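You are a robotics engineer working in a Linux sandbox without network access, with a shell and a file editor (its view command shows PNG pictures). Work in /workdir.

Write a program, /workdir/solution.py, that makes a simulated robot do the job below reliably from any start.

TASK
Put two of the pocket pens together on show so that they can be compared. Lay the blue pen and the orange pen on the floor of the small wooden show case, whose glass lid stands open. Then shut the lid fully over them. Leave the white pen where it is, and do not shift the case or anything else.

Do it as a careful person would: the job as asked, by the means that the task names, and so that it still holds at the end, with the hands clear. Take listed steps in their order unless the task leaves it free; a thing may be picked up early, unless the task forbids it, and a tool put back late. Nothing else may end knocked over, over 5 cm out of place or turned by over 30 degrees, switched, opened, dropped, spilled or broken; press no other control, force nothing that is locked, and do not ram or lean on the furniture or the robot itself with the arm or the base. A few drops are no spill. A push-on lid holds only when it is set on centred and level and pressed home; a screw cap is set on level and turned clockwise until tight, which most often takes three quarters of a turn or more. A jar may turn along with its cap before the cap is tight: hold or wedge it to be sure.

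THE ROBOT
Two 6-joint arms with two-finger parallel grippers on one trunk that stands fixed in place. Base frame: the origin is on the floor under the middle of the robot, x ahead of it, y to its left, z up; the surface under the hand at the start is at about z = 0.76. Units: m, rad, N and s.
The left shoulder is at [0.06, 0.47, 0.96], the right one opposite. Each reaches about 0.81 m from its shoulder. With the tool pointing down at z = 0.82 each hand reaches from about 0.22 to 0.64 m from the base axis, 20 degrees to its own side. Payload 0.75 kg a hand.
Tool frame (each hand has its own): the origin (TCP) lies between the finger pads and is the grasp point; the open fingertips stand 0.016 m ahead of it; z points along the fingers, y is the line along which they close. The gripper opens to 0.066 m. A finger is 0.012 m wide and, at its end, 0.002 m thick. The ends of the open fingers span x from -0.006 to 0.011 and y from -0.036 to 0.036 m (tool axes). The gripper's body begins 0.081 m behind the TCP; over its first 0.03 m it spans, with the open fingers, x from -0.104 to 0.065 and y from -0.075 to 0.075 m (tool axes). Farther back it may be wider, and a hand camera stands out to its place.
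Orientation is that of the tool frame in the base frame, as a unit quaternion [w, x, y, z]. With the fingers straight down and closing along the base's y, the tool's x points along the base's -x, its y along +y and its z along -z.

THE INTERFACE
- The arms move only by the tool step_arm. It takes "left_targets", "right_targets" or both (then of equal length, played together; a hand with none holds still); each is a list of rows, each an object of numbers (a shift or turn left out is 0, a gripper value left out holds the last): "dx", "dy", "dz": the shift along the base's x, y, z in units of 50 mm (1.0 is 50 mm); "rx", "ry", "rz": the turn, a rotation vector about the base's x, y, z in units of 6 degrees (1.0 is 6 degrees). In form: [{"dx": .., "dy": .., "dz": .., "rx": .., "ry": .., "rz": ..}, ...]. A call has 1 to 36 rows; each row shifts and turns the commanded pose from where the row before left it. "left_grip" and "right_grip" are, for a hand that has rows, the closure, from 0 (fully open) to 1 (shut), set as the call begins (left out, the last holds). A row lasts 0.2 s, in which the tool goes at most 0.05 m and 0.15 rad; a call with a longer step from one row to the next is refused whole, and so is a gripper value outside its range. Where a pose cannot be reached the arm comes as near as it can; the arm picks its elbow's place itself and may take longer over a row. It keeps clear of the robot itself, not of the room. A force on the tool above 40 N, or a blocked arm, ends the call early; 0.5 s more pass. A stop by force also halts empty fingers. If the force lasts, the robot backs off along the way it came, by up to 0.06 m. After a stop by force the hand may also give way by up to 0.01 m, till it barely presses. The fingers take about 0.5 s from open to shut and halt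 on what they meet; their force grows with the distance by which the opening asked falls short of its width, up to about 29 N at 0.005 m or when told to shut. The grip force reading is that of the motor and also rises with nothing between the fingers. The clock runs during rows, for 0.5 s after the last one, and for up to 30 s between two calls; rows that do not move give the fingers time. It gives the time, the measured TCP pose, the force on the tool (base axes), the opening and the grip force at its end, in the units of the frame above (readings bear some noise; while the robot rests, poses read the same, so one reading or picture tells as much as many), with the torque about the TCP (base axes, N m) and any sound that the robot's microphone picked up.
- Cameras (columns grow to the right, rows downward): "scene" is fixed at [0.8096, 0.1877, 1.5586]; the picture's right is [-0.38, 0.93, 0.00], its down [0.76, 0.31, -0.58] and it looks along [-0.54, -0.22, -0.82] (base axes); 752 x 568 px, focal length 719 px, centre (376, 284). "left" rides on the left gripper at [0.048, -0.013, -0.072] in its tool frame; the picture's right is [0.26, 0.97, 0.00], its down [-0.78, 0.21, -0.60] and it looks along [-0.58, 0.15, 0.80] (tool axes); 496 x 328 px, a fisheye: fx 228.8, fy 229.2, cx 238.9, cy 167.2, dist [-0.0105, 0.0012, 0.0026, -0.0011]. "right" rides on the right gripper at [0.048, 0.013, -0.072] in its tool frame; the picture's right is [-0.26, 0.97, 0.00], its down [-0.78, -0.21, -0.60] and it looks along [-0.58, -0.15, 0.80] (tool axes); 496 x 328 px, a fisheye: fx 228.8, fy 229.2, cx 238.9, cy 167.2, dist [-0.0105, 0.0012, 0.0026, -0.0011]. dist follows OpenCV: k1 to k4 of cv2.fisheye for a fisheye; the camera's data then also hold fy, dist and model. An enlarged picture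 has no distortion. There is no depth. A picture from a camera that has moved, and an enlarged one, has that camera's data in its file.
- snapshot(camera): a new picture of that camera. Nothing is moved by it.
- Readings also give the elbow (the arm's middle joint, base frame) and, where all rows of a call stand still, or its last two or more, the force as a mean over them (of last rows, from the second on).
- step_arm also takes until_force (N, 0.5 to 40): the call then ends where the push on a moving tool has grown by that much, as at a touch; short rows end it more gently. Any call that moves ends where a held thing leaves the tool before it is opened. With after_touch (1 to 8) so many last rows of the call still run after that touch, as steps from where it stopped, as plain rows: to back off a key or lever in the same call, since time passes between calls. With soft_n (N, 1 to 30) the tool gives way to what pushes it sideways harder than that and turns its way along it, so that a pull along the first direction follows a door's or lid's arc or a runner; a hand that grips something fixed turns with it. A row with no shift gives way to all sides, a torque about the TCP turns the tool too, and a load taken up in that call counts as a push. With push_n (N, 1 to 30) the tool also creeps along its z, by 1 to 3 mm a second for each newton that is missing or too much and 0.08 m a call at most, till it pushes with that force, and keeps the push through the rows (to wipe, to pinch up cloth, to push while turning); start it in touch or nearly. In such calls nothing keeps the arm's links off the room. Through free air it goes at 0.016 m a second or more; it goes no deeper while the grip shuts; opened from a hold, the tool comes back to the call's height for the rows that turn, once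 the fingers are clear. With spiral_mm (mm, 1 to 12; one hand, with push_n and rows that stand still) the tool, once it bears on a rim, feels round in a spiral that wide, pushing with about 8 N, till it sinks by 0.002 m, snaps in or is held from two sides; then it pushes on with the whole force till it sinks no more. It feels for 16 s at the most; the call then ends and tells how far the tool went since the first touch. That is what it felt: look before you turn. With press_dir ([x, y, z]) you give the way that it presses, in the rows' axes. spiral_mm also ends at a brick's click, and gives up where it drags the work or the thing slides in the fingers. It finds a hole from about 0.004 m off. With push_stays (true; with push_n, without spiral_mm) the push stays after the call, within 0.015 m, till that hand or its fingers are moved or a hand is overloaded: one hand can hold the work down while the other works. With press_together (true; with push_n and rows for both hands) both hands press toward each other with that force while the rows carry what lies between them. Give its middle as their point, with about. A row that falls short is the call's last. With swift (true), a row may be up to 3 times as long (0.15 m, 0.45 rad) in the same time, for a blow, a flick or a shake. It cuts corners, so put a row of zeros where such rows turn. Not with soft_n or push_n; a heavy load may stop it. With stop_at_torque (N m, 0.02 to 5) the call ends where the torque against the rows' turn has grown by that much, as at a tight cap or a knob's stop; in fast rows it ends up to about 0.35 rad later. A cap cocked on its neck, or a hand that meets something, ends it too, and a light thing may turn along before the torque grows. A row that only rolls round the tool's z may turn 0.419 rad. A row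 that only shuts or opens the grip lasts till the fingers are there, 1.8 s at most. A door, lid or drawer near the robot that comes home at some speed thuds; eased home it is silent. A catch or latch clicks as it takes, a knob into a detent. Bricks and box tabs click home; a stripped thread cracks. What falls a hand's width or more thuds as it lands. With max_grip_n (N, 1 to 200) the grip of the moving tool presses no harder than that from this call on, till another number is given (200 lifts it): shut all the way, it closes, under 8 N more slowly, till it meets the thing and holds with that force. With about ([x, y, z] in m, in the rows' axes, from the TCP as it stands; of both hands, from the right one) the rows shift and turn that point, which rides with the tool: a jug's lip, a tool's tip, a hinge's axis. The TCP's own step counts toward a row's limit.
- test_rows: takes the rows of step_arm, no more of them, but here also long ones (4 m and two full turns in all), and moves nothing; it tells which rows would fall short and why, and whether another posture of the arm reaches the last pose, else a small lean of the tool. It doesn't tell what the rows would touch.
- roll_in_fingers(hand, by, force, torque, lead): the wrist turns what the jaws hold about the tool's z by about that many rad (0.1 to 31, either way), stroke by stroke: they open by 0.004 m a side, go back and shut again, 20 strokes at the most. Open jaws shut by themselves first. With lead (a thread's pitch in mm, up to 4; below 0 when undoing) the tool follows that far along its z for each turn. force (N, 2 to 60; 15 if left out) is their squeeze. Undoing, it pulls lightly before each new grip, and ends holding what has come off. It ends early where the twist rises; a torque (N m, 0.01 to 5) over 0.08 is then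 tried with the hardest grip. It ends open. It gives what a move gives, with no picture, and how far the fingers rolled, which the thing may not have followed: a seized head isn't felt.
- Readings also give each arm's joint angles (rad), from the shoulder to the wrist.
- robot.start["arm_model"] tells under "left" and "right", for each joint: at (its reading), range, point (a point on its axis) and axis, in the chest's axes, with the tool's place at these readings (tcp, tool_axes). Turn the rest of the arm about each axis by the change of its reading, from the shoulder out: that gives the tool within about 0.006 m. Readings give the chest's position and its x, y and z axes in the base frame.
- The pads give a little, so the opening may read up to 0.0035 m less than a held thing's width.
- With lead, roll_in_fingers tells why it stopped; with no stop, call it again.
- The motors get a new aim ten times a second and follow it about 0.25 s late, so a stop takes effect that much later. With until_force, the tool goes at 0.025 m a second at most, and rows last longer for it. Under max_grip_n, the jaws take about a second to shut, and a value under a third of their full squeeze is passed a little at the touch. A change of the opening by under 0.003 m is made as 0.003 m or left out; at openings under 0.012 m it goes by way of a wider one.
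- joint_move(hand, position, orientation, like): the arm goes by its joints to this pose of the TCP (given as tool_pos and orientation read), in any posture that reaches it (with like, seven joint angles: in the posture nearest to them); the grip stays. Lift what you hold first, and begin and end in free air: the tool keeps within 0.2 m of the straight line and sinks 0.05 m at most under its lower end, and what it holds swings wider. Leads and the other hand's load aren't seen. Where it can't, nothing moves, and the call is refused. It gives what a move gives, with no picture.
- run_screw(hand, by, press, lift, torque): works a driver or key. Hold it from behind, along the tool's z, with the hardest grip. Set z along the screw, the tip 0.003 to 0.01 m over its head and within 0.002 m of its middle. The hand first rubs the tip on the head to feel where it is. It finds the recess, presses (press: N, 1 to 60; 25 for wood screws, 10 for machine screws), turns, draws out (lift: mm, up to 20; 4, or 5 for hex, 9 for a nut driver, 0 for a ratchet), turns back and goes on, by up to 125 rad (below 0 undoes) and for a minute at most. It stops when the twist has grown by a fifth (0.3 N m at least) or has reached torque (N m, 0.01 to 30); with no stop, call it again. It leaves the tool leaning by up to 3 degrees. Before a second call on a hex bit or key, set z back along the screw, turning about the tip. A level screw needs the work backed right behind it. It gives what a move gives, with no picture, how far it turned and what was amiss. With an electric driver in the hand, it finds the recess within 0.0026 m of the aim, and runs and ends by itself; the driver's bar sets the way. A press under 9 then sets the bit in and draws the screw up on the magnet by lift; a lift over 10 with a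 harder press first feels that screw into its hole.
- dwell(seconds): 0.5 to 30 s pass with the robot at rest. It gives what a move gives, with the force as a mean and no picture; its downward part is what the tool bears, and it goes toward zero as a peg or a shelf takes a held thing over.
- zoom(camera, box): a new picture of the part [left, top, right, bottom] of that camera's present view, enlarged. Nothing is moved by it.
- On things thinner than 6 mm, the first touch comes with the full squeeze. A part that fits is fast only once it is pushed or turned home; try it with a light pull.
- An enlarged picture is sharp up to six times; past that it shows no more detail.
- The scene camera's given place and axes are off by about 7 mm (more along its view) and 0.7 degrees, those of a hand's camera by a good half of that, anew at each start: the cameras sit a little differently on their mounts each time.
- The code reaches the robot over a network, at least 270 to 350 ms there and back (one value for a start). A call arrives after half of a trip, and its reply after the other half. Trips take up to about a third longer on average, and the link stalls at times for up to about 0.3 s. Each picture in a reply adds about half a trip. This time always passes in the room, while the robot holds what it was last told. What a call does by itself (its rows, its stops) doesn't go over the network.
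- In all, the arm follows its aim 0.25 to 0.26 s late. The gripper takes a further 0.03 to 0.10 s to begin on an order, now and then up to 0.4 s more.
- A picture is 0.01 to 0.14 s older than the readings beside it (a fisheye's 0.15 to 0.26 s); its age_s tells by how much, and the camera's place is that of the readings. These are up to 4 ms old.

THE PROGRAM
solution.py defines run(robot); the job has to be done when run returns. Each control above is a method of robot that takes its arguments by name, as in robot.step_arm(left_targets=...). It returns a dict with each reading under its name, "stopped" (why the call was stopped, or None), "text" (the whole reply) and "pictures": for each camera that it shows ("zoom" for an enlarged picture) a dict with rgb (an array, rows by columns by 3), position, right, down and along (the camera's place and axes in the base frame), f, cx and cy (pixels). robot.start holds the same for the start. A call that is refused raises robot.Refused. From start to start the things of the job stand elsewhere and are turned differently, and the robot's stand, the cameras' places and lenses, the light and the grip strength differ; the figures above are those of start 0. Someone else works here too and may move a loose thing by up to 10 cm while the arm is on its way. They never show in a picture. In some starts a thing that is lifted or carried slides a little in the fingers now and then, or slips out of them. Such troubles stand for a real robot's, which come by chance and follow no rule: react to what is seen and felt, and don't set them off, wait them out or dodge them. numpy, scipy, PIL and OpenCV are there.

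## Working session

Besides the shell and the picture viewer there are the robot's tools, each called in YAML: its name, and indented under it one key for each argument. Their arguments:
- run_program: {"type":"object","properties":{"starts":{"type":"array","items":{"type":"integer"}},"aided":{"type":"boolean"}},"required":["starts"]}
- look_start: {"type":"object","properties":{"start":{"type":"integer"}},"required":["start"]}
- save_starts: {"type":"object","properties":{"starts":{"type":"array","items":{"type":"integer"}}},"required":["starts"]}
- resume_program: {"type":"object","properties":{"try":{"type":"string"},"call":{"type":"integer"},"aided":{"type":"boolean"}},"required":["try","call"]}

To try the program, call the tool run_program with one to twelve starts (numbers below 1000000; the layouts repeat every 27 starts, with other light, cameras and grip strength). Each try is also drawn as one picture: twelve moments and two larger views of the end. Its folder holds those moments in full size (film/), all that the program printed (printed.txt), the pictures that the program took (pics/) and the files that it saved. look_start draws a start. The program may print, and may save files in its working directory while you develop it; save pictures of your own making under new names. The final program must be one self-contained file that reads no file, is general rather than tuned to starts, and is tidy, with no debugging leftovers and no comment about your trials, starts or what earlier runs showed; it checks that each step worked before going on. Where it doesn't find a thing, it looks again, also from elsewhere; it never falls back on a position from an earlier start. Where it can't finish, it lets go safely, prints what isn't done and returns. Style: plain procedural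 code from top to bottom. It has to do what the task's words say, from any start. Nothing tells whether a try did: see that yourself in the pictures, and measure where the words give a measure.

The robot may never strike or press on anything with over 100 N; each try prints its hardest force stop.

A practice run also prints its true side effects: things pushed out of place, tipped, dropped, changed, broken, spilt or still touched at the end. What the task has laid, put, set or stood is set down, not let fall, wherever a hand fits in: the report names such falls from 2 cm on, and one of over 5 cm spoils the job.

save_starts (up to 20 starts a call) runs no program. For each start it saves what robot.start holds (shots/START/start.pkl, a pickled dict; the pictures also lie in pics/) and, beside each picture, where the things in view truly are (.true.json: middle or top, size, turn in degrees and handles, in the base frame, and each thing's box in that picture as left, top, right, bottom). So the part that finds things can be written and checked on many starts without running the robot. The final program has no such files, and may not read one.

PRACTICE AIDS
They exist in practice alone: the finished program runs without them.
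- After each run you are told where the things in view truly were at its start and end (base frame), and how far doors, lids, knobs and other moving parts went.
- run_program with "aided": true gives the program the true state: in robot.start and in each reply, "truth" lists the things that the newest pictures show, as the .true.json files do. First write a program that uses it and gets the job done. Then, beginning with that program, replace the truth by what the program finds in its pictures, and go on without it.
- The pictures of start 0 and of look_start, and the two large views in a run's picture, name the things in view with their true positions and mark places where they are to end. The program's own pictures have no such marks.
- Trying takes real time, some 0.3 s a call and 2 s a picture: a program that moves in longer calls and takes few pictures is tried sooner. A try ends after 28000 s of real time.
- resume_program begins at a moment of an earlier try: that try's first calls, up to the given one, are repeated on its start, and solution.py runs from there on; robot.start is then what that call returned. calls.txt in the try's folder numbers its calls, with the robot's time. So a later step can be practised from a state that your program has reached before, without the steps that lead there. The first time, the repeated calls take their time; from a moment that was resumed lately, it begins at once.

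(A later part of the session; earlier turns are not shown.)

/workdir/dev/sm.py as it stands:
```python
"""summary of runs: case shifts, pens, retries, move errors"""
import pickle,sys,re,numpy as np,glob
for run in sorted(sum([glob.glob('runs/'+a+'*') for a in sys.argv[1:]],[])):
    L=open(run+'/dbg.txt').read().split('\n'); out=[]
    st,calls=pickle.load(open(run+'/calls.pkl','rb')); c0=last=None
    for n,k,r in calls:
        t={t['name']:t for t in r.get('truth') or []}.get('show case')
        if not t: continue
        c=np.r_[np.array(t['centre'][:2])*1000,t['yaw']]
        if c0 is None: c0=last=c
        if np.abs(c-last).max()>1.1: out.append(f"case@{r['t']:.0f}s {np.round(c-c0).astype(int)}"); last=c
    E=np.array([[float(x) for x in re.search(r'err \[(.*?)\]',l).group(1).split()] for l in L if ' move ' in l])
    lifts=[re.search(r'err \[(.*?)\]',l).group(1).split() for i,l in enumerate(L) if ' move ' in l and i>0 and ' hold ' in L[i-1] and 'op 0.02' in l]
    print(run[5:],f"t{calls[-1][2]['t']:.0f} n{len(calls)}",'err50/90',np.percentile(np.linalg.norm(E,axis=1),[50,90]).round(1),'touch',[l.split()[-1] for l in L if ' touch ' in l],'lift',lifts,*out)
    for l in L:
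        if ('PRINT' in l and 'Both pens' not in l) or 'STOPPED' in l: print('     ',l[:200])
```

```bash
cd /workdir && sed -n 790,1161p solution.py
```

```text
def note_perch(case, eye, pen):
    """If the pen shows in front of the rim's top, it rests on it: note the point of the rim under it."""
    along = pen["scale"] * np.array(sorted(span(0.052, 0.002), key=abs))
    rays = pen["centre"] + np.outer(along, level(pen["heading"])) - eye
    in_rim, on_axis = (eye + rays * (TABLE + RIM_Z + height - eye[2]) / rays[0, 2] for height in (-0.002, PEN_HALF[2]))
    over = np.min([box_distance(in_rim, *wall) for wall in in_base_frame(case, case_walls())], 0) < -0.0015
    if over.any():
        pen.update(centre=on_axis[0], perch=on_axis[over][0] - PEN_HALF[2] * UP)


def loose_colours(job):
    return [colour for colour in COLOURS if not job["pens"].get(colour, {}).get("laid")]


def inspect_case(job, hand):
    """Look into the open case: calibrate the hand by it and note which pens lie well on its floor."""
    park(job, other(hand))
    watch_case(job)
    for back in (0, 0.03):
        view = go_over_case(job, hand, back)
        if calibrate(job, hand, view, 0.06):
            break
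    else:
        set_case(job, None)
        raise RuntimeError("the open case is not where it was")
    case, pens = job["case"], job["pens"]
    for colour in COLOURS:
        pen = find_pen(view, colour, case["origin"] + (FLOOR_Z + PEN_HALF[2]) * UP, (0.1, 0.11), case)
        if pen and pen["misfit"] < 0.2 and pen["contrast"] > 0.09 and np.linalg.norm(pen["centre"] - case["origin"]) < 0.1:
            pens[colour] = dict(pen, laid=lies_on_floor(case, pen))
            if not pens[colour]["laid"]:
                note_perch(case, view["camera"][1], pens[colour])
        elif colour not in loose_colours(job):
            del pens[colour]
    loose = loose_colours(job)
    laid = sorted((pens[colour] for colour in COLOURS if colour not in loose), key=lambda pen: -pen["scale"])
    if len(laid) == 2:
        laid[0]["laid"] = box_distance(pen_line(laid[0]["centre"], laid[0]["heading"]), *pen_box(laid[1])).min() > 0.001
    elif laid:
        laid[0]["laid"] = plan_laying(job, hand, loose[0], 15 * DEG)[0] > -0.015


# ---------------------------------------------------------------- choosing how to hold a pen

def on_support(pose, offset):
    """From the point under a pen's middle to the pose that holds it offset nearer, the fingertips touching down."""
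    axes = tool_axes(pose)
    tips = grid(PAD_X + span(0.0046, 0.0046), [-0.008, 0.008], [TIP_Z])
    height = -(tips @ axes[2]).min()
    pad = axes @ [PAD_X, 0, (PEN_HALF[2] - height - PAD_X * axes[2, 0]) / axes[2, 2]]
    return np.r_[pose[:3] + PEN_HALF[2] * UP - offset * level(pose[3]) - pad, pose[3:]]


def grip_pose(job, pen, heading, lean, roll, offset):
    """The pose that grips the pen. One that rests on the rim is gripped there, or lower down beside the rim."""
    heading += wrap(pen["heading"] - heading, np.pi)
    if "perch" in pen:
        inward = level(heading) * np.sign((pen["centre"] - pen["perch"]) @ level(heading) + 1e-9)
        return on_support(np.r_[pen["perch"] + max(offset, 0) * (inward - 0.6 * UP), heading, lean, roll], 0)
    height = support(job, pen["centre"] - offset * level(heading))
    return on_support(np.r_[pen["centre"][:2], height, heading, lean, roll], offset)


def look_pose(grip):
    return grip + np.r_[-0.07 * tool_axes(grip)[:, 2] - 0.025 * level(grip[3]), 0, 0, 0]


def merit(gap, reach):
    """Room round the hand and spare reach count up to what is enough; a lack of either counts heavily."""
    return min(gap, 0.008) + 0.2 * min(reach, 0.03) + 4 * min(gap, 0) + 4 * min(reach, 0)


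def plan_laying(job, hand, colour, lean):
    """Where across the floor to lay the pen and how far to tip the hand from the lid: (merit, x, roll).

    The first pen goes near the front wall, which leaves the most room for the second.
    """
    boxes, points, plans = obstacles(job, hand, COLOURS), hand_points(RELEASE_OPENING), []
    laid = [pen_box(pen) for name, pen in job["pens"].items() if name != colour and pen.get("laid")]
    for x, roll in grid(span(0.028, 0.004) if laid else [-0.02, -0.018], np.arange(-5, 31, 5) * DEG):
        spot = case_pose(job, hand, [x, 0, FLOOR_Z], lean, roll)
        pose = on_support(spot, GRIP_OFFSET)
        poses = [pose, raised(pose, CARRY_HEIGHT)]
        gap = clearance(poses, points, boxes)
        if laid:
            line = pen_line(spot[:3] + PEN_HALF[2] * UP, spot[3])
            gap = min(gap, clearance([pose], points, laid) + 0.006, box_distance(line, *laid[0]).min() - 0.009)
        plans.append((merit(gap, spare_reach(job, hand, poses)) - 0.02 * abs(roll), x, roll))
    return max(plans)


def plan_grip(job, hand, colour):
    """The best way for this hand to take the pen so that it can also lay it: (merit, (heading, lean, roll, offset))."""
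    pen, boxes, plans = job["pens"][colour], obstacles(job, hand, [colour]), []
    narrow, wide = hand_points(PICK_OPENING), hand_points(WIDE)
    headings = [usable_heading(hand, pen["heading"] + turn) for turn in (0, np.pi)]
    for lean in np.array([5, 15, 22, 30]) * DEG:
        laying = plan_laying(job, hand, colour, lean)[0]
        for heading, roll, extra in grid(headings, span(20 * DEG, 10 * DEG), [0, 0.015, -0.015]):
            way = heading, lean, roll, GRIP_OFFSET + extra
            grip = grip_pose(job, pen, *way)
            gap = min(clearance([grip, raised(grip, CARRY_HEIGHT)], narrow, boxes), clearance([look_pose(grip)], wide, boxes))
            cost = 0.004 * abs(lean - 15 * DEG) + 0.015 * abs(roll) + 0.2 * abs(extra) + 0.001 * abs(heading + SIDE[hand] * 1.2)
            plans.append((laying + merit(gap, spare_reach(job, hand, [grip, look_pose(grip)])) - cost, way))
    return max(plans)


# ---------------------------------------------------------------- the steps of the job

def look_for_pen(job, hand, colour, half):
    """Find the pen again near where it was, and the white one if it lies near; gives how far the pen has moved."""
    view, before = hand_view(job, hand), job["pens"].pop(colour)
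    centre = np.r_[before["centre"][:2], support(job, before["centre"]) + PEN_HALF[2]]
    pen = find_pen(view, colour, centre, (half, half), job["case"])
    if pen is None:
        raise RuntimeError(f"the {colour} pen is not where it was")
    if pen["seen"] > 0.95 and abs(pen["scale"] - 1) < 0.2:
        pen["centre"][:2] += (1 - 1 / pen["scale"]) * (view["camera"][1] - pen["centre"])[:2]
    job["pens"][colour] = pen
    if half > 0.1:
        job["pens"].pop("white", None)
        white = find_pen(view, "white", pen["centre"], (half, half), job["case"])
        if white:
            job["pens"]["white"] = white
    return np.linalg.norm(pen["centre"] - before["centre"]) + 0.05 * abs(wrap(pen["heading"] - before["heading"], np.pi))


def holding(job, hand):
    return 0.004 < job["reply"][hand + "_opening"] < 0.017


def take_hold(job, hand, colour):
    """Shut the fingers on the pen and note the hold: its pose, its offset and whether the tip points away."""
    set_opening(job, hand, 0)
    pen, here = job["pens"].pop(colour), present_pose(job, hand)
    if not 0.008 < job["reply"][hand + "_opening"] < 0.017:
        raise RuntimeError(f"the fingers missed the {colour} pen")
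    at_middle = on_support(np.r_[pen["centre"], here[3:]], 0)
    job[hand]["hold"] = dict(pose=here, offset=(at_middle - here)[:3] @ level(here[3]),
                             tip=np.sign(np.cos(pen["heading"] - here[3])))


def choose_grip(job, hand, colour):
    value, way = plan_grip(job, hand, colour)
    if value < -0.03:
        del job["pens"][colour]
        raise RuntimeError(f"the {hand} hand can't get at the {colour} pen")
    return way


def pick_up(job, hand, colour):
    """Go to the pen, looking again on the way, and grip it where it lies."""
    for _ in range(4):
        way = choose_grip(job, hand, colour)
        look = look_pose(grip_pose(job, job["pens"][colour], *way))
        if distance(present_pose(job, hand), look) < 0.02:
            break
        travel(job, hand, look, tolerance=0.008)
        look_for_pen(job, hand, colour, 0.13)
    set_opening(job, hand, PICK_OPENING)
    grip = grip_pose(job, job["pens"][colour], *way)
    for _ in range(3):
        travel(job, hand, raised(grip, HOVER_HEIGHT), speed=0.08, tolerance=0.002)
        if look_for_pen(job, hand, colour, 0.04) > 0.025:
            raise RuntimeError(f"the {colour} pen has moved")
        grip = grip_pose(job, job["pens"][colour], *way)
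        if distance(raised(grip, HOVER_HEIGHT), present_pose(job, hand)) < 0.008:
            break
    if touch_down(job, hand, grip) > 0.016:
        raise RuntimeError(f"the fingers came down on something beside the {colour} pen")
    take_hold(job, hand, colour)


def take_off_rim(job, hand, colour):
    """Grip the pen where it rests on the case's rim and set it down on the table."""
    grip = grip_pose(job, job["pens"][colour], *choose_grip(job, hand, colour))
    set_opening(job, hand, PICK_OPENING)
    travel(job, hand, raised(grip, HOVER_HEIGHT), speed=0.08, tolerance=0.002)
    touch_down(job, hand, grip, 0)
    take_hold(job, hand, colour)
    let_go(job, hand)


def held_pen(hold):
    """The held pen's middle and the way of its far end, in the tool frame."""
    pose = on_support(np.array([0, 0, 0, 0, hold["pose"][4], 0]), hold["offset"])
    axes = tool_axes(pose)
    return (PEN_HALF[2] * UP - pose[:3]) @ axes, axes[0]


def load_points(hold):
    middle, far = held_pen(hold)
    return middle + np.outer(span(0.07, 0.01), far)


def check_hold(job, hand, colour):
    """Make sure that the pen is still held, and measure how far along it the fingers are."""
    if not holding(job, hand):
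        raise RuntimeError(f"the {colour} pen has slipped out")
    hold, (place, axes) = job[hand]["hold"], true_tool(job, hand)
    middle, far = held_pen(hold)
    centre, heading = place + axes @ middle, np.arctan2(axes[1] @ far, axes[0] @ far)
    pen = match_pen(hand_view(job, hand), colour, centre + 0.004 * UP, heading, [hold["tip"]], [1])
    hold["offset"] += (pen["centre"] - centre) @ level(heading)


def lay_in_case(job, hand, colour):
    """Carry the held pen low over the table into the case, set it on the floor and let go."""
    hold = job[hand]["hold"]
    settle(job, hand, [raised(hold["pose"], CARRY_HEIGHT + TABLE - support(job, hold["pose"][:3]))], 0.05, 0.003)
    watch_case(job)
    check_hold(job, hand, colour)
    _, x, roll = plan_laying(job, hand, colour, hold["pose"][4])
    spot = case_pose(job, hand, [x, 0, FLOOR_Z], hold["pose"][4], roll)
    for _ in range(4):
        pose = on_support(spot, hold["offset"])
        travel(job, hand, raised(pose, CARRY_HEIGHT - FLOOR_Z), load_points(hold), 0.06, 0.002)
        watch_case(job)
        check_hold(job, hand, colour)
        if distance(pose, on_support(spot, hold["offset"])) < 0.003:
            break
    if touch_down(job, hand, on_support(spot, hold["offset"])) > 0.008:
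        raise RuntimeError("the hand came down on something in the case")
    del job[hand]["hold"]
    release(job, hand)


def release(job, hand):
    """Open just wide enough and draw the fingers up, clear of the case's rim."""
    set_opening(job, hand, max(RELEASE_OPENING, job["reply"][hand + "_opening"]))
    here = present_pose(job, hand)
    move(job, hand, [here + np.r_[-0.02 * tool_axes(here)[:, 2] + 0.03 * UP, 0, 0, 0]], 0.05)


def lid_pose(job, hand, tilts, angle, across):
    """The pose that has the lid's tab, at this angle, between the fingers and so far across toward the far one.

    The finger under the tab only ever draws back: if it advanced, the tab would catch on it and push the case.
    """
    lean, first_roll, last_roll = tilts
    roll = np.interp(angle, np.array([20, 56, 90]) * DEG, [last_roll, 30 * DEG, first_roll])
    last_overlap = min(0.0072 / np.sin(last_roll), (WIDE * np.sin(last_roll) - 0.01) / np.cos(last_roll)) / np.cos(lean)
    overlap = np.interp(angle, np.array([0, 50, 59]) * DEG, [min(last_overlap, 0.014), 0.018, 0.02])
    pose = case_pose(job, hand, HINGE + lid_axes(angle) @ [TAB_END, 0, 0.003], lean, roll)
    pose[:3] -= tool_axes(pose) @ [PAD_X, SIDE[hand] * across, TIP_Z - overlap]
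    return pose


def lid_stages(job, hand, tilts):
    """Openings and poses: straddle the tab, tip the lid over, lower it on the near finger, slide from under it."""
    def arc(across, *angles):
        return [lid_pose(job, hand, tilts, angle * DEG, across) for angle in angles]

    straddle, shut = arc(0.018, 100)[0], arc(-WIDE / 2, 0)[0]
    aside = shut - np.r_[0.005 * job["case"]["axes"][:, 0], 0, 0, 0]
    clear = aside - np.r_[0.003 * job["case"]["axes"][:, 0] + 0.022 * tool_axes(shut)[:, 2], 0, 0, 0]
    return [(WIDE, [raised(straddle, 0.04)]),
            (WIDE, [straddle] + arc(0.031, 97, 92, 86)),
            (0.028, arc(0.012, 75) + arc(-0.014, 59)),
            (WIDE, arc(-WIDE / 2, 46, 39, 32, 25)),
            (WIDE, arc(-WIDE / 2, 18, 12)),
            (WIDE, arc(-WIDE / 2, 6, 0)),
            (WIDE, [aside, clear, raised(clear, 0.04)])]


def plan_lid(job, hand):
    """The stages with the flattest finger under the tab that the beam and the arm's reach allow: (merit, stages)."""
    plans, points = [], hand_points(WIDE)
    for tilts in grid([5, 15, 22, 30], [10, 20, 30], np.arange(15, 36, 2.5)) * DEG:
        stages = lid_stages(job, hand, tilts)
        poses = [pose for _, way in stages for pose in way]
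        gap, reach = clearance(poses[-9:], points, [beam(job, hand)]), spare_reach(job, hand, poses)
        plans.append((merit(gap + 0.01, reach) + tilts @ [-0.008, -0.006, 0.015], stages))
    return max(plans, key=lambda plan: plan[0])


def shut_lid(job, hand):
    """Ease the lid shut, then look at what angle it stands."""
    (_, (above,)), *stages = plan_lid(job, hand)[1]
    travel(job, hand, above)
    watch_case(job)
    try:
        for opening, poses in stages:
            set_opening(job, hand, opening)
            move(job, hand, poses, 0.04)
    except RuntimeError as trouble:
        print("Letting go of the lid:", trouble)
        set_opening(job, hand, WIDE)
        release(job, hand)
    job["case"]["lid"] = LID_ANGLES[1]
    view = go_over_case(job, hand, 0)
    job["case"]["lid"] = max(LID_ANGLES, key=lambda angle: search_case(view, dict(job["case"], lid=angle),
                                                                       (0.006, 0.006), 0.002, [0])[0])


def carry_back(job, hand, hold):
    """Take the held pen over a free spot of the table near where it was picked up, no nearer to the table's edge."""
    here, load, height = present_pose(job, hand), load_points(hold), hold["pose"][2] + CARRY_HEIGHT
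    settle(job, hand, [raised(here, height - here[2])], 0.05, 0.003)
    points, boxes, spots = np.r_[hand_points(PICK_OPENING), load], obstacles(job, hand), []
    for shift in grid(np.arange(0, 0.13, 0.03), span(0.24, 0.03)):
        pose = np.r_[hold["pose"][:2] + shift, TABLE + TIP_Z, hold["pose"][3:]]
        value = merit(clearance([pose], points, boxes) - 0.012, spare_reach(job, hand, [pose]))
        spots.append((value - 0.05 * np.linalg.norm(shift) - 0.05 * shift[0], raised(pose, height - pose[2])))
    travel(job, hand, max(spots, key=lambda spot: spot[0])[1], load, 0.06)


def let_go(job, hand):
    """Set down whatever the hand holds and draw it back from the table."""
    hold = job[hand].pop("hold", None)
    if holding(job, hand):
        if hold:
            carry_back(job, hand, hold)
        here = present_pose(job, hand)
        touch_down(job, hand, raised(here, TABLE + TIP_Z - here[2]))
    if present_pose(job, hand)[2] < TABLE + 0.09:
        release(job, hand)


def next_step(job):
    """Do the next thing that isn't done: lay a pen and check it, or shut the lid."""
    loose = loose_colours(job)
    if not job["case"] or not set(loose) <= set(job["pens"]):
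        survey(job, loose)
    if not loose:
        hand = max(SIDE, key=lambda hand: plan_lid(job, hand)[0] + 0.004 * (hand == job["hand"]))
    else:
        colour = max((colour for colour in loose if colour in job["pens"]),
                     key=lambda colour: support(job, job["pens"][colour]["centre"]))
        hand = max(SIDE, key=lambda hand: plan_grip(job, hand, colour)[0])
    if hand != job["hand"] or not job[hand]["calibrated"]:
        job["hand"] = hand
        inspect_case(job, hand)
    if loose_colours(job) != loose:
        return
    if not loose:
        shut_lid(job, hand)
    elif "perch" in job["pens"][colour]:
        take_off_rim(job, hand, colour)
    else:
        pick_up(job, hand, colour)
        lay_in_case(job, hand, colour)
        inspect_case(job, hand)


def run(robot):
    job = dict(robot=robot, reply=robot.start, case=None, pens={}, hand=None)
    for hand in SIDE:
        picture, (place, axes) = robot.start["pictures"][hand], read_tool(job, hand)
        camera = camera_pose(picture)
        mount = axes.T @ camera[0], axes.T @ (camera[1] - place)
        job[hand] = dict(model=dict(robot.start["arm_model"][hand], chest=np.array(robot.start["chest position"])),
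                         lead=np.zeros(6), shift=np.zeros(3), turn=np.eye(3), calibrated=False,
                         given_mount=mount, mount=mount, mount_points=20, brightest=picture["rgb"])
    for step in range(MOST_STEPS + 3):
        try:
            for hand in SIDE:
                let_go(job, hand)
            if step >= MOST_STEPS or (job["case"] and job["case"]["lid"] < 60 * DEG):
                for hand in SIDE:
                    park(job, hand)
                break
            next_step(job)
        except (RuntimeError, ValueError, robot.Refused) as trouble:
            print("Trying again:", trouble)
            job["hand"] = None
    undone = [f"the {colour} pen is not on the case's floor" for colour in loose_colours(job)]
    if not job["case"] or job["case"]["lid"] > 0:
        undone.append("the lid is not shut")
    print("Not done: " + "; ".join(undone) if undone else "Both pens lie in the case and its lid is shut.")
```

```bash
cd /workdir && python3 dev/sm.py 017 | head -60; cat dev/lg.sh; ls runs | tail -8
```

```text
017_start12 t297 n169 err50/90 [2.4 4.9] touch ['3.8', '10.5', '-2.7', '-1.6', '1.1', '-0.9', '0.8', '-1.4'] lift []
        45.0 PRINT Trying again: staged drop
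        68.6 PRINT Trying again: the fingers missed the blue pen
017_start21 t212 n125 err50/90 [2.  4.2] touch ['-0.3', '5.5', '-1.3', '2.2', '1.3'] lift []
       104.9 PRINT Trying again: staged drop
017_start25 t287 n162 err50/90 [1.9 4.9] touch ['-0.3', '3.0', '9.6', '6.6', '0.5', '1.1', '3.4', '1.9'] lift []
        42.6 PRINT Trying again: staged drop
       108.3 PRINT Trying again: the hand came down on something in the case
017_start26 t204 n112 err50/90 [2.5 5.1] touch ['3.4', '0.9', '0.6', '1.6', '3.1'] lift []
        93.4 STOPPED stopped in row 6 (right hand): the held thing left the tool; the commanded pose is now the measured one
        95.8 PRINT Trying again: the right arm was stopped: stopped in row 6 (right hand): the held thing left the tool; the commanded pose is now the measured one
017_start3 t262 n151 err50/90 [2.3 4. ] touch ['-0.4', '2.4', '6.9', '3.7', '4.9', '1.9', '0.8'] lift []
        45.7 PRINT Trying again: staged drop
#!/bin/bash
# lg.sh run t0 t1 [grep -v pattern]
awk -v a=$2 -v b=$3 '$1>=a && $1<=b' /workdir/runs/$1/dbg.txt | grep -v -E "${4:-plan }" | sed -E "s/np.float64//g; s/ mount .*//; s/['{}]//g; s/ +/ /g; s/\[ /[/g; s/scale: /s/; s/seen: /v/; s/misfit: /m/; s/contrast: /c/; s/([0-9]\.[0-9]{4})[0-9]+/\1/g" | cut -c1-170
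016_start3
016_start33
016_start36
017_start12
017_start21
017_start25
017_start26
017_start3
```

run_program:
  starts: [108,109,110,111,112,113]
  aided: false

```text
start 108: the program ran to its end; ended at 167 s after 93 calls; force stops 0; side effects: none; picture: runs/018_start108/film.png
truly, at the start (base frame, m): blue slider pen middle [0.48, 0.213, 0.765], turned 6.0 degrees; show case floor top [0.43, -0.06, 0.766], turned -90.0 degrees; orange slider pen middle [0.464, -0.201, 0.765], turned 125.0 degrees; show case lid middle [0.501, -0.06, 0.843], turned to 100.0 degrees (shut 0.0, open 100.0); orange pen thumb slider middle [0.458, -0.192, 0.772], slid to 0.0 (shut 0.0, open 0.008); show case middle [0.43, -0.06, 0.773], turned -90.0 degrees; white slider pen middle [0.428, 0.18, 0.765], turned 0.0 degrees; white pen thumb slider middle [0.438, 0.18, 0.772], slid to 0.0 (shut 0.0, open 0.008); blue pen thumb slider middle [0.49, 0.214, 0.772], slid to 0.0 (shut 0.0, open 0.008)
truly, at the end (base frame, m): blue slider pen middle [0.416, -0.07, 0.771], turned -88.0 degrees; show case floor top [0.43, -0.061, 0.766], turned -90.0 degrees; orange slider pen middle [0.448, -0.051, 0.771], turned 92.0 degrees; show case lid middle [0.43, -0.061, 0.79], turned to -0.0 degrees (shut 0.0, open 100.0); white slider pen middle [0.428, 0.18, 0.765], turned 0.0 degrees; capsule cap middle [0.62, -0.447, 0.802], turned -90.0 degrees; pill capsule middle [0.62, -0.447, 0.782], turned -90.0 degrees; steel carabiner middle [0.619, -0.379, 0.767], turned -82.0 degrees; scale power key middle [0.63, 0.434, 0.777], slid to -0.0 (shut 0.0, open 0.002); blue pen thumb slider middle [0.417, -0.081, 0.778], slid to 0.0 (shut 0.0, open 0.008); yellow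 fob light middle [0.617, -0.489, 0.768], turned -29.0 degrees; felt tray middle [0.665, -0.432, 0.768], turned -90.0 degrees; show case middle [0.43, -0.061, 0.773], turned -90.0 degrees; pocket scale middle [0.672, 0.398, 0.769], turned -93.0 degrees; orange pen thumb slider middle [0.453, -0.041, 0.775], slid to 0.0 (shut 0.0, open 0.008); brass whistle middle [0.69, -0.5, 0.769], turned -6.0 degrees
truly, parts that move: show case lid turns from 0 (shut) to 100 (open) degrees: 100 at the start, -0 to 100 on the way, -0 at the end; orange pen thumb slider slides from 0 (shut) to 8 (open) mm: 0 at the start, 0 to 0 on the way, 0 at the end; white pen thumb slider slides from 0 (shut) to 8 (open) mm: 0 at the start, 0 to 0 on the way, 0 at the end; blue pen thumb slider slides from 0 (shut) to 8 (open) mm: 0 at the start, 0 to 0 on the way, 0 at the end; tare key slides from 0 (shut) to 2 (open) mm: -0 at the start, -0 to -0 on the way, -0 at the end; scale power key slides from 0 (shut) to 2 (open) mm: -0 at the start, -0 to -0 on the way, -0 at the end; lifting lever turns from 0 (shut) to 38 (open) degrees: -0 at the start, -0 to -0 on the way, -0 at the end
Both pens lie in the case and its lid is shut.

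start 109: the program ran to its end; ended at 189 s after 101 calls; force stops 0; side effects: none; picture: runs/018_start109/film.png
truly, at the start (base frame, m): blue slider pen middle [0.353, 0.219, 0.765], turned 60.0 degrees; show case floor top [0.33, 0.061, 0.766], turned -90.0 degrees; orange slider pen middle [0.37, -0.157, 0.765], turned 27.0 degrees; show case lid middle [0.401, 0.061, 0.843], turned to 100.0 degrees (shut 0.0, open 100.0); orange pen thumb slider middle [0.379, -0.152, 0.772], slid to 0.0 (shut 0.0, open 0.008); blue pen thumb slider middle [0.358, 0.228, 0.772], slid to 0.0 (shut 0.0, open 0.008); white pen thumb slider middle [0.338, 0.301, 0.772], slid to 0.0 (shut 0.0, open 0.008); white slider pen middle [0.328, 0.301, 0.765], turned 0.0 degrees; show case middle [0.33, 0.061, 0.773], turned -90.0 degrees; carabiner gate middle [0.506, -0.18, 0.767], turned to -0.0 degrees (shut 0.0, open 32.0); capsule cap middle [0.52, -0.247, 0.802], turned -90.0 degrees; steel carabiner middle [0.519, -0.179, 0.767], turned -82.0 degrees; pill capsule middle [0.52, -0.247, 0.782], turned -90.0 degrees; yellow fob light middle [0.517, -0.289, 0.768], turned -29.0 degrees; felt tray middle [0.565, -0.232, 0.768], turned -90.0 degrees; brass whistle middle [0.59, -0.299, 0.769], turned -6.0 degrees
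truly, at the end (base frame, m): blue slider pen middle [0.313, 0.062, 0.771], turned 90.0 degrees; show case floor top [0.33, 0.061, 0.766], turned -90.0 degrees; orange slider pen middle [0.364, 0.058, 0.771], turned 90.0 degrees; show case lid middle [0.329, 0.061, 0.79], turned to -0.0 degrees (shut 0.0, open 100.0); white pen thumb slider middle [0.338, 0.301, 0.772], slid to 0.0 (shut 0.0, open 0.008); white slider pen middle [0.328, 0.301, 0.765], turned 0.0 degrees; capsule cap middle [0.52, -0.247, 0.802], turned -90.0 degrees; yellow fob light middle [0.517, -0.289, 0.768], turned -29.0 degrees; pill capsule middle [0.52, -0.247, 0.782], turned -90.0 degrees; test pad middle [0.562, -0.418, 0.764], turned -93.0 degrees; carabiner gate middle [0.506, -0.18, 0.767], turned to -0.0 degrees (shut 0.0, open 32.0); steel carabiner middle [0.519, -0.179, 0.767], turned -82.0 degrees; brass whistle middle [0.59, -0.299, 0.769], turned -6.0 degrees; felt tray middle [0.565, -0.232, 0.768], turned -90.0 degrees; blue pen thumb slider middle [0.313, 0.072, 0.778], slid to 0.0 (shut 0.0, open 0.008); orange pen thumb slider middle [0.364, 0.068, 0.778], slid to 0.0 (shut 0.0, open 0.008)
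truly, parts that move: show case lid turns from 0 (shut) to 100 (open) degrees: 100 at the start, -0 to 100 on the way, -0 at the end; orange pen thumb slider slides from 0 (shut) to 8 (open) mm: 0 at the start, 0 to 0 on the way, 0 at the end; blue pen thumb slider slides from 0 (shut) to 8 (open) mm: 0 at the start, 0 to 0 on the way, 0 at the end; white pen thumb slider slides from 0 (shut) to 8 (open) mm: 0 at the start, 0 to 0 on the way, 0 at the end; carabiner gate turns from 0 (shut) to 32 (open) degrees: -0 at the start, -0 to -0 on the way, -0 at the end
Both pens lie in the case and its lid is shut.

start 110: the program ran to its end; ended at 155 s after 86 calls; force stops 0; side effects: none; picture: runs/018_start110/film.png
truly, at the start (base frame, m): blue slider pen middle [0.338, 0.166, 0.765], turned 24.0 degrees; show case floor top [0.38, 0.026, 0.766], turned -90.0 degrees; orange slider pen middle [0.482, -0.179, 0.765], turned -54.0 degrees; show case lid middle [0.451, 0.026, 0.843], turned to 100.0 degrees (shut 0.0, open 100.0); show case middle [0.38, 0.026, 0.773], turned -90.0 degrees; orange pen thumb slider middle [0.488, -0.188, 0.772], slid to 0.0 (shut 0.0, open 0.008); blue pen thumb slider middle [0.348, 0.17, 0.772], slid to 0.0 (shut 0.0, open 0.008); white pen thumb slider middle [0.388, 0.266, 0.772], slid to 0.0 (shut 0.0, open 0.008); white slider pen middle [0.378, 0.266, 0.765], turned 0.0 degrees; tare key middle [0.576, 0.216, 0.777], slid to -0.0 (shut 0.0, open 0.002)
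truly, at the end (base frame, m): blue slider pen middle [0.358, 0.027, 0.771], turned 90.0 degrees; show case floor top [0.38, 0.026, 0.766], turned -90.0 degrees; orange slider pen middle [0.405, 0.035, 0.771], turned -91.0 degrees; show case lid middle [0.379, 0.026, 0.79], turned to -0.0 degrees (shut 0.0, open 100.0); white pen thumb slider middle [0.388, 0.266, 0.772], slid to 0.0 (shut 0.0, open 0.008); white slider pen middle [0.378, 0.266, 0.765], turned 0.0 degrees; scale power key middle [0.58, 0.284, 0.777], slid to -0.0 (shut 0.0, open 0.002); tare key middle [0.576, 0.216, 0.777], slid to -0.0 (shut 0.0, open 0.002); digital caliper middle [0.582, 0.491, 0.763], turned -88.0 degrees; steel carabiner middle [0.569, -0.529, 0.767], turned -82.0 degrees; check weight middle [0.645, 0.34, 0.772], turned -90.0 degrees; capsule cap middle [0.57, -0.597, 0.802], turned -90.0 degrees; pocket scale middle [0.622, 0.248, 0.769], turned -93.0 degrees; pill capsule middle [0.57, -0.597, 0.782], turned -90.0 degrees; blue pen thumb slider middle [0.358, 0.038, 0.778], slid to 0.0 (shut 0.0, open 0.008); orange pen thumb slider middle [0.405, 0.024, 0.778], slid to 0.0 (shut 0.0, open 0.008)
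truly, parts that move: show case lid turns from 0 (shut) to 100 (open) degrees: 100 at the start, -0 to 100 on the way, -0 at the end; orange pen thumb slider slides from 0 (shut) to 8 (open) mm: 0 at the start, 0 to 0 on the way, 0 at the end; blue pen thumb slider slides from 0 (shut) to 8 (open) mm: 0 at the start, 0 to 0 on the way, 0 at the end; white pen thumb slider slides from 0 (shut) to 8 (open) mm: 0 at the start, 0 to 0 on the way, 0 at the end; tare key slides from 0 (shut) to 2 (open) mm: -0 at the start, -0 to -0 on the way, -0 at the end; scale power key slides from 0 (shut) to 2 (open) mm: -0 at the start, -0 to -0 on the way, -0 at the end; caliper slider slides from 0 (shut) to 150 (open) mm: -0 at the start, -0 to -0 on the way, -0 at the end; lifting lever turns from 0 (shut) to 38 (open) degrees: -0 at the start, -0 to -0 on the way, -0 at the end
Both pens lie in the case and its lid is shut.

start 111: the program ran to its end; ended at 171 s after 98 calls; force stops 0; side effects: none; picture: runs/018_start111/film.png
truly, at the start (base frame, m): blue slider pen middle [0.531, 0.163, 0.765], turned -6.0 degrees; show case floor top [0.478, 0.0, 0.766], turned -90.0 degrees; orange slider pen middle [0.44, -0.211, 0.765], turned -93.0 degrees; show case lid middle [0.549, 0.0, 0.843], turned to 100.0 degrees (shut 0.0, open 100.0); white slider pen middle [0.476, 0.24, 0.765], turned 0.0 degrees; show case middle [0.478, 0.0, 0.773], turned -90.0 degrees; blue pen thumb slider middle [0.541, 0.162, 0.772], slid to 0.0 (shut 0.0, open 0.008); orange pen thumb slider middle [0.44, -0.221, 0.772], slid to 0.0 (shut 0.0, open 0.008)
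truly, at the end (base frame, m): blue slider pen middle [0.459, -0.005, 0.771], turned -90.0 degrees; show case floor top [0.478, 0.0, 0.766], turned -90.0 degrees; orange slider pen middle [0.505, 0.01, 0.771], turned -89.0 degrees; show case lid middle [0.478, 0.0, 0.79], turned to -0.0 degrees (shut 0.0, open 100.0); white slider pen middle [0.476, 0.24, 0.765], turned 0.0 degrees; blue pen thumb slider middle [0.459, -0.016, 0.778], slid to 0.0 (shut 0.0, open 0.008)
truly, parts that move: show case lid turns from 0 (shut) to 100 (open) degrees: 100 at the start, -0 to 100 on the way, -0 at the end; blue pen thumb slider slides from 0 (shut) to 8 (open) mm: 0 at the start, 0 to 0 on the way, 0 at the end; orange pen thumb slider slides from 0 (shut) to 8 (open) mm: 0 at the start, 0 to 0 on the way, 0 at the end; tare key slides from 0 (shut) to 2 (open) mm: -0 at the start, -0 to -0 on the way, -0 at the end; scale power key slides from 0 (shut) to 2 (open) mm: -0 at the start, -0 to -0 on the way, -0 at the end; white pen thumb slider slides from 0 (shut) to 8 (open) mm: 0 at the start, 0 to 0 on the way, 0 at the end
Both pens lie in the case and its lid is shut.

start 112: the program ran to its end; ended at 178 s after 98 calls; force stops 0; side effects: none; picture: runs/018_start112/film.png
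truly, at the start (base frame, m): blue slider pen middle [0.396, 0.118, 0.765], turned 153.0 degrees; show case floor top [0.43, -0.033, 0.766], turned -90.0 degrees; orange slider pen middle [0.341, -0.115, 0.765], turned -77.0 degrees; show case lid middle [0.501, -0.033, 0.843], turned to 100.0 degrees (shut 0.0, open 100.0); orange pen thumb slider middle [0.343, -0.125, 0.772], slid to 0.0 (shut 0.0, open 0.008); blue pen thumb slider middle [0.387, 0.123, 0.772], slid to 0.0 (shut 0.0, open 0.008); show case middle [0.43, -0.033, 0.773], turned -90.0 degrees; white pen thumb slider middle [0.438, 0.207, 0.772], slid to 0.0 (shut 0.0, open 0.008); white slider pen middle [0.428, 0.207, 0.765], turned 0.0 degrees; tare key middle [0.626, 0.166, 0.777], slid to -0.0 (shut 0.0, open 0.002); pocket scale middle [0.672, 0.198, 0.769], turned -93.0 degrees
truly, at the end (base frame, m): blue slider pen middle [0.41, -0.034, 0.771], turned 91.0 degrees; show case floor top [0.43, -0.033, 0.766], turned -90.0 degrees; orange slider pen middle [0.456, -0.023, 0.771], turned -90.0 degrees; show case lid middle [0.429, -0.033, 0.79], turned to -0.0 degrees (shut 0.0, open 100.0); white pen thumb slider middle [0.438, 0.207, 0.772], slid to 0.0 (shut 0.0, open 0.008); white slider pen middle [0.428, 0.207, 0.765], turned 0.0 degrees; digital caliper middle [0.632, 0.441, 0.763], turned -88.0 degrees; blue pen thumb slider middle [0.41, -0.023, 0.778], slid to 0.0 (shut 0.0, open 0.008); scale power key middle [0.63, 0.234, 0.777], slid to -0.0 (shut 0.0, open 0.002); show case middle [0.43, -0.033, 0.773], turned -90.0 degrees; orange pen thumb slider middle [0.456, -0.033, 0.778], slid to 0.0 (shut 0.0, open 0.008); tare key middle [0.626, 0.166, 0.777], slid to -0.0 (shut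 0.0, open 0.002)
truly, parts that move: show case lid turns from 0 (shut) to 100 (open) degrees: 100 at the start, 0 to 100 on the way, -0 at the end; orange pen thumb slider slides from 0 (shut) to 8 (open) mm: 0 at the start, 0 to 0 on the way, 0 at the end; blue pen thumb slider slides from 0 (shut) to 8 (open) mm: 0 at the start, 0 to 0 on the way, 0 at the end; white pen thumb slider slides from 0 (shut) to 8 (open) mm: 0 at the start, 0 to 0 on the way, 0 at the end; tare key slides from 0 (shut) to 2 (open) mm: -0 at the start, -0 to -0 on the way, -0 at the end; caliper slider slides from 0 (shut) to 150 (open) mm: -0 at the start, -0 to -0 on the way, -0 at the end; scale power key slides from 0 (shut) to 2 (open) mm: -0 at the start, -0 to -0 on the way, -0 at the end; lifting lever turns from 0 (shut) to 38 (open) degrees: -0 at the start, -0 to -0 on the way, -0 at the end
Both pens lie in the case and its lid is shut.

start 113: the program ran to its end; ended at 166 s after 90 calls; force stops 0; side effects: none; picture: runs/018_start113/film.png
truly, at the start (base frame, m): blue slider pen middle [0.48, 0.142, 0.765], turned -114.0 degrees; show case floor top [0.38, -0.051, 0.766], turned -90.0 degrees; orange slider pen middle [0.345, -0.189, 0.765], turned -34.0 degrees; show case lid middle [0.451, -0.051, 0.843], turned to 100.0 degrees (shut 0.0, open 100.0); white pen thumb slider middle [0.388, 0.189, 0.772], slid to 0.0 (shut 0.0, open 0.008); white slider pen middle [0.378, 0.189, 0.765], turned 0.0 degrees; blue pen thumb slider middle [0.476, 0.132, 0.772], slid to 0.0 (shut 0.0, open 0.008); orange pen thumb slider middle [0.354, -0.195, 0.772], slid to 0.0 (shut 0.0, open 0.008); show case middle [0.38, -0.051, 0.773], turned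 -90.0 degrees; tare key middle [0.576, 0.366, 0.777], slid to -0.0 (shut 0.0, open 0.002)
truly, at the end (base frame, m): blue slider pen middle [0.362, -0.051, 0.771], turned -90.0 degrees; show case floor top [0.379, -0.051, 0.766], turned -90.0 degrees; orange slider pen middle [0.409, -0.053, 0.771], turned -90.0 degrees; show case lid middle [0.379, -0.051, 0.79], turned to -0.0 degrees (shut 0.0, open 100.0); white pen thumb slider middle [0.388, 0.189, 0.772], slid to 0.0 (shut 0.0, open 0.008); white slider pen middle [0.378, 0.189, 0.765], turned 0.0 degrees; capsule cap middle [0.57, -0.447, 0.802], turned -90.0 degrees; pill capsule middle [0.57, -0.447, 0.782], turned -90.0 degrees; steel carabiner middle [0.569, -0.379, 0.767], turned -82.0 degrees; blue pen thumb slider middle [0.362, -0.062, 0.778], slid to 0.0 (shut 0.0, open 0.008); yellow fob light middle [0.567, -0.489, 0.768], turned -29.0 degrees; orange pen thumb slider middle [0.409, -0.064, 0.778], slid to 0.0 (shut 0.0, open 0.008); show case middle [0.379, -0.051, 0.773], turned -90.0 degrees; pocket scale middle [0.622, 0.398, 0.769], turned -93.0 degrees; felt tray middle [0.615, -0.432, 0.768], turned -90.0 degrees; brass whistle middle [0.64, -0.5, 0.769], turned -6.0 degrees
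truly, parts that move: show case lid turns from 0 (shut) to 100 (open) degrees: 100 at the start, -0 to 100 on the way, -0 at the end; white pen thumb slider slides from 0 (shut) to 8 (open) mm: 0 at the start, 0 to 0 on the way, 0 at the end; blue pen thumb slider slides from 0 (shut) to 8 (open) mm: 0 at the start, 0 to 0 on the way, 0 at the end; orange pen thumb slider slides from 0 (shut) to 8 (open) mm: 0 at the start, 0 to 0 on the way, 0 at the end; tare key slides from 0 (shut) to 2 (open) mm: -0 at the start, -0 to -0 on the way, -0 at the end; scale power key slides from 0 (shut) to 2 (open) mm: -0 at the start, -0 to -0 on the way, -0 at the end
Both pens lie in the case and its lid is shut.
```

View /workdir/runs/018_start108/film.png

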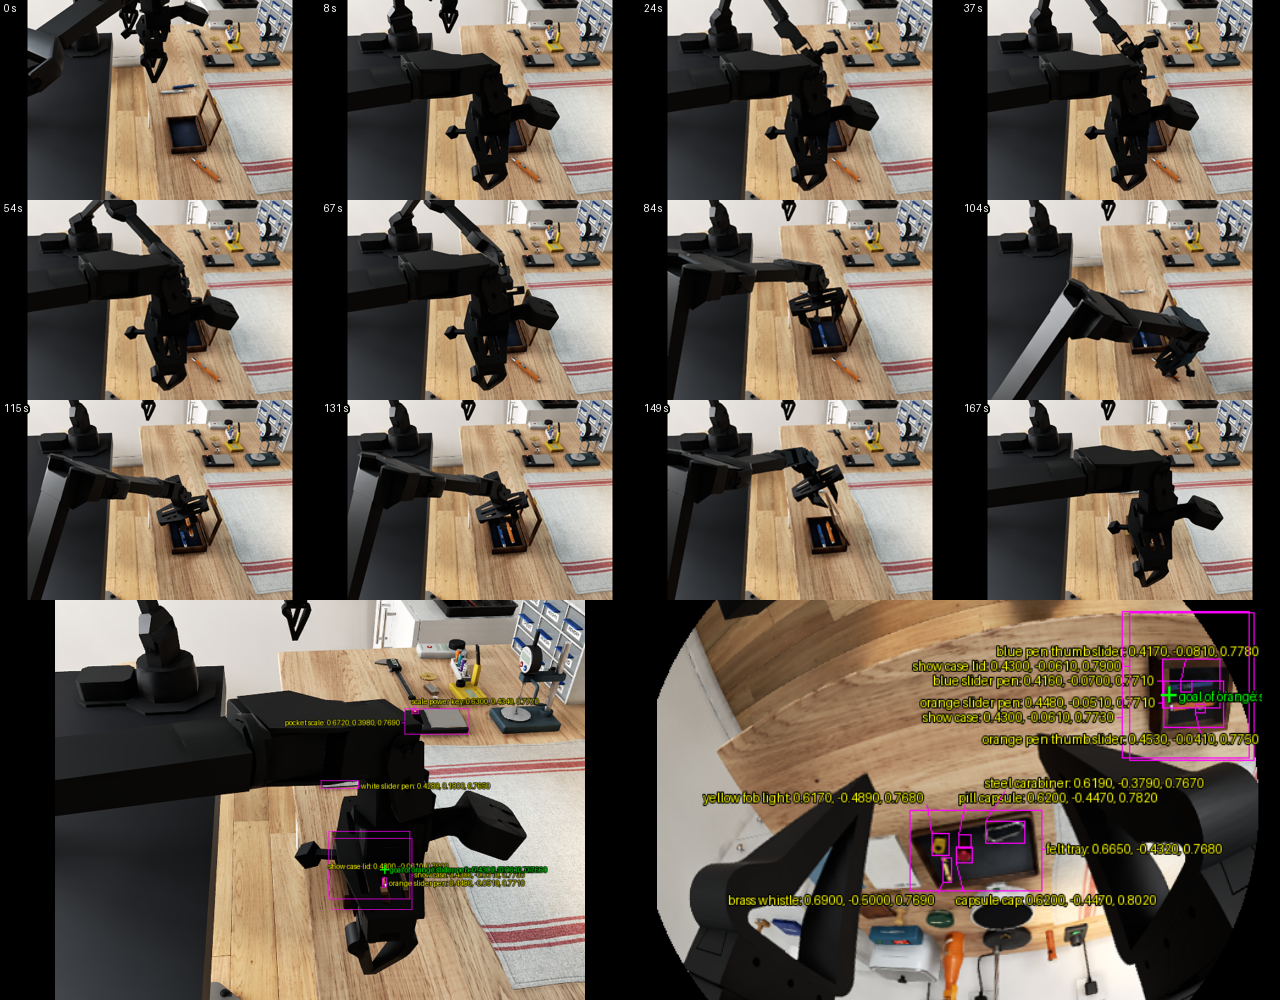

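```bash
cd /workdir && cat src/z_debug.py | head -120; ls runs/018_start108 runs/018_start108/film
```

```text
# ======== DEBUG ========
import pickle as _pk, time as _tm
np.set_printoptions(precision=1, suppress=True, linewidth=220)
_D = dict(views=[], job=None, truth={}, n=0)
def _wrap(name, after):
    f = globals()[name]
    def g(*a, **k):
        if a and isinstance(a[0], dict) and 'robot' in a[0]: _D['job'] = a[0]
        r = f(*a, **k); after(r, *a, **k); return r
    globals()[name] = g
def _p(*a):
    s = ' '.join(map(str, a)); open('dbg.txt', 'a').write(f"{_D['job']['reply']['t']:6.1f} " + s + '\n')
def _pose(p): return f"{p[:3]*1000} {np.round(p[3:]/DEG,1)}"
def _T(n): return _D['truth'].get(n)
def _rel(job, name):
    t, c = _T(name), _T('show case')
    return None if t is None or c is None else np.r_[(np.array(t['centre']) - [*c['centre'][:2], TABLE]) * 1000, t['yaw'], t.get('tilt', 0)]
def _hv(v, job, hand):
    import inspect
    tag = [f.function for f in inspect.stack()[2:5] if f.function != 'g'][:2]
    _D['views'].append(dict(tag=tag, hand=hand, view={k: x for k, x in v.items() if k not in ('shares',)}, reply={k: x for k, x in job['reply'].items() if k != 'pictures'},
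                            arm={k: x for k, x in job[hand].items() if k != 'brightest'}, case=job['case'] and dict(job['case']), pens=dict(job['pens']), truth=dict(_D['truth'])))
    _p('view', len(_D['views']) - 1, hand, tag, 'mount', job[hand]['mount_points'], (job[hand]['mount'][1] - job[hand]['given_mount'][1]) * 1000)
_wrap('hand_view', _hv)
def _mv(r, job, hand, poses, *a, **k):
    R = job['reply']; snd = R.get('sound') or R.get('sounds') or ''
    _p('  move', hand[0], len(poses), _pose(poses[-1]), 'err', _pose(present_pose(job, hand) - poses[-1]), 'F', R[hand + '_contact_force'], 'op', R[hand + '_opening'], snd, '|'.join(l for l in R['text'].split('\n') if 'sound' in l or 'short' in l))
_wrap('move', _mv)
_wrap('touch_down', lambda r, *a: _p('touch', round(r * 1000, 1)))
_wrap('set_opening', lambda r, job, hand, o: None if o else _p('grip', job['reply'][hand + '_opening'], job['reply'][hand + '_grasp_force']))
_wrap('calibrate', lambda r, job, hand, v, half: _p('calibrate', r, job[hand]['shift'] * 1000, rotation_vector(job[hand]['turn']) / DEG))
def _fp(p, view, colour, *a):
    job = _D['job']
    if p is None or not job['case']: return _p('find', colour, p and 'ok')
    _p('find', colour, (p['centre'] - job['case']['origin']) * 1000, round(p['heading'] / DEG), {k: round(float(x), 2) for k, x in p.items() if k not in ('centre', 'heading')}, 'true', _rel(job, colour + ' slider pen'))
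_wrap('find_pen', _fp)
_wrap('plan_grip', lambda r, job, hand, colour: _p('plan', hand, colour, round(r[0] * 1000, 1), np.array(r[1][:3]) / DEG, round(r[1][3], 3)))
def _ch(r, job, hand, colour):
    place, axes = true_tool(job, hand); hold = job[hand]['hold']
    _p('hold', round(hold['offset'] * 1000, 1), hold['tip'], 'est', (place + axes @ held_pen(hold)[0] - job['case']['origin']) * 1000, 'true', _rel(job, colour + ' slider pen'))
_wrap('check_hold', _ch)
_wrap('lid_stages', lambda r, job, hand, tilts: _D.setdefault('tilts', {}).update({id(r): (tilts / DEG, r)}))
_wrap('plan_lid', lambda r, job, hand: _p('lidplan', hand, round(r[0] * 1000, 1), _D.pop('tilts')[id(r[1])][0]))
_wrap('note_perch', lambda r, case, eye, pen: _p('perch', (pen['perch'] - case['origin']) * 1000 if 'perch' in pen else None, (pen['centre'] - case['origin']) * 1000))
_wrap('take_hold', lambda r, job, *a: _p('picked', _pose(job[a[0]]['hold']['pose'])))
_wrap('shut_lid', lambda r, job, hand: _p('lid', job['case']['lid'] / DEG, (_T('show case lid') or {}).get('now')))
def _fc(c, view):
    job = _D['job']; b = job.get('case')
    _p('case', c and (c['origin'] * 1000).round(1), c and b and ((c['origin'] - b['origin']) * 1000, round(rotation_vector(c['axes'] @ b['axes'].T)[2] / DEG, 1)))
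_wrap('find_case', _fc)
_wrap('scene_view', lambda *a: None)
_run = run
def run(robot):
    import traceback, builtins
    class R:
        Refused = robot.Refused
        start = robot.start
        def __getattr__(self, n):
            def f(**k):
                r = getattr(robot, n)(**k)
                for t in r.get('truth') or []: _D['truth'][t['name']] = t
                _D.setdefault('calls', []).append((n, k, {a: b for a, b in r.items() if a not in ('pictures', 'text')}))
                if r.get('stopped'): _p('STOPPED', r['stopped'])
                return r
            return f
    for t in robot.start.get('truth') or []: _D['truth'][t['name']] = t
    _D['job'] = dict(reply=robot.start)
    globals()['print'] = lambda *a: (_p('PRINT', *a), builtins.print(*a))
    try: _run(R())
    except Exception: builtins.print(traceback.format_exc()[-900:])
    _pk.dump(({a: b for a, b in robot.start.items() if a != 'pictures'}, _D['calls']), open('calls.pkl', 'wb'))
    _pk.dump(_D['views'], open('views.pkl', 'wb'))
runs/018_start108:
calls.txt
film
film.png
pics
printed.txt
solution.py

runs/018_start108/film:
00_0s.png
01_8s.png
02_24s.png
03_37s.png
04_54s.png
05_67s.png
06_84s.png
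07_104s.png
08_115s.png
09_131s.png
10_149s.png
11_167s.png
```

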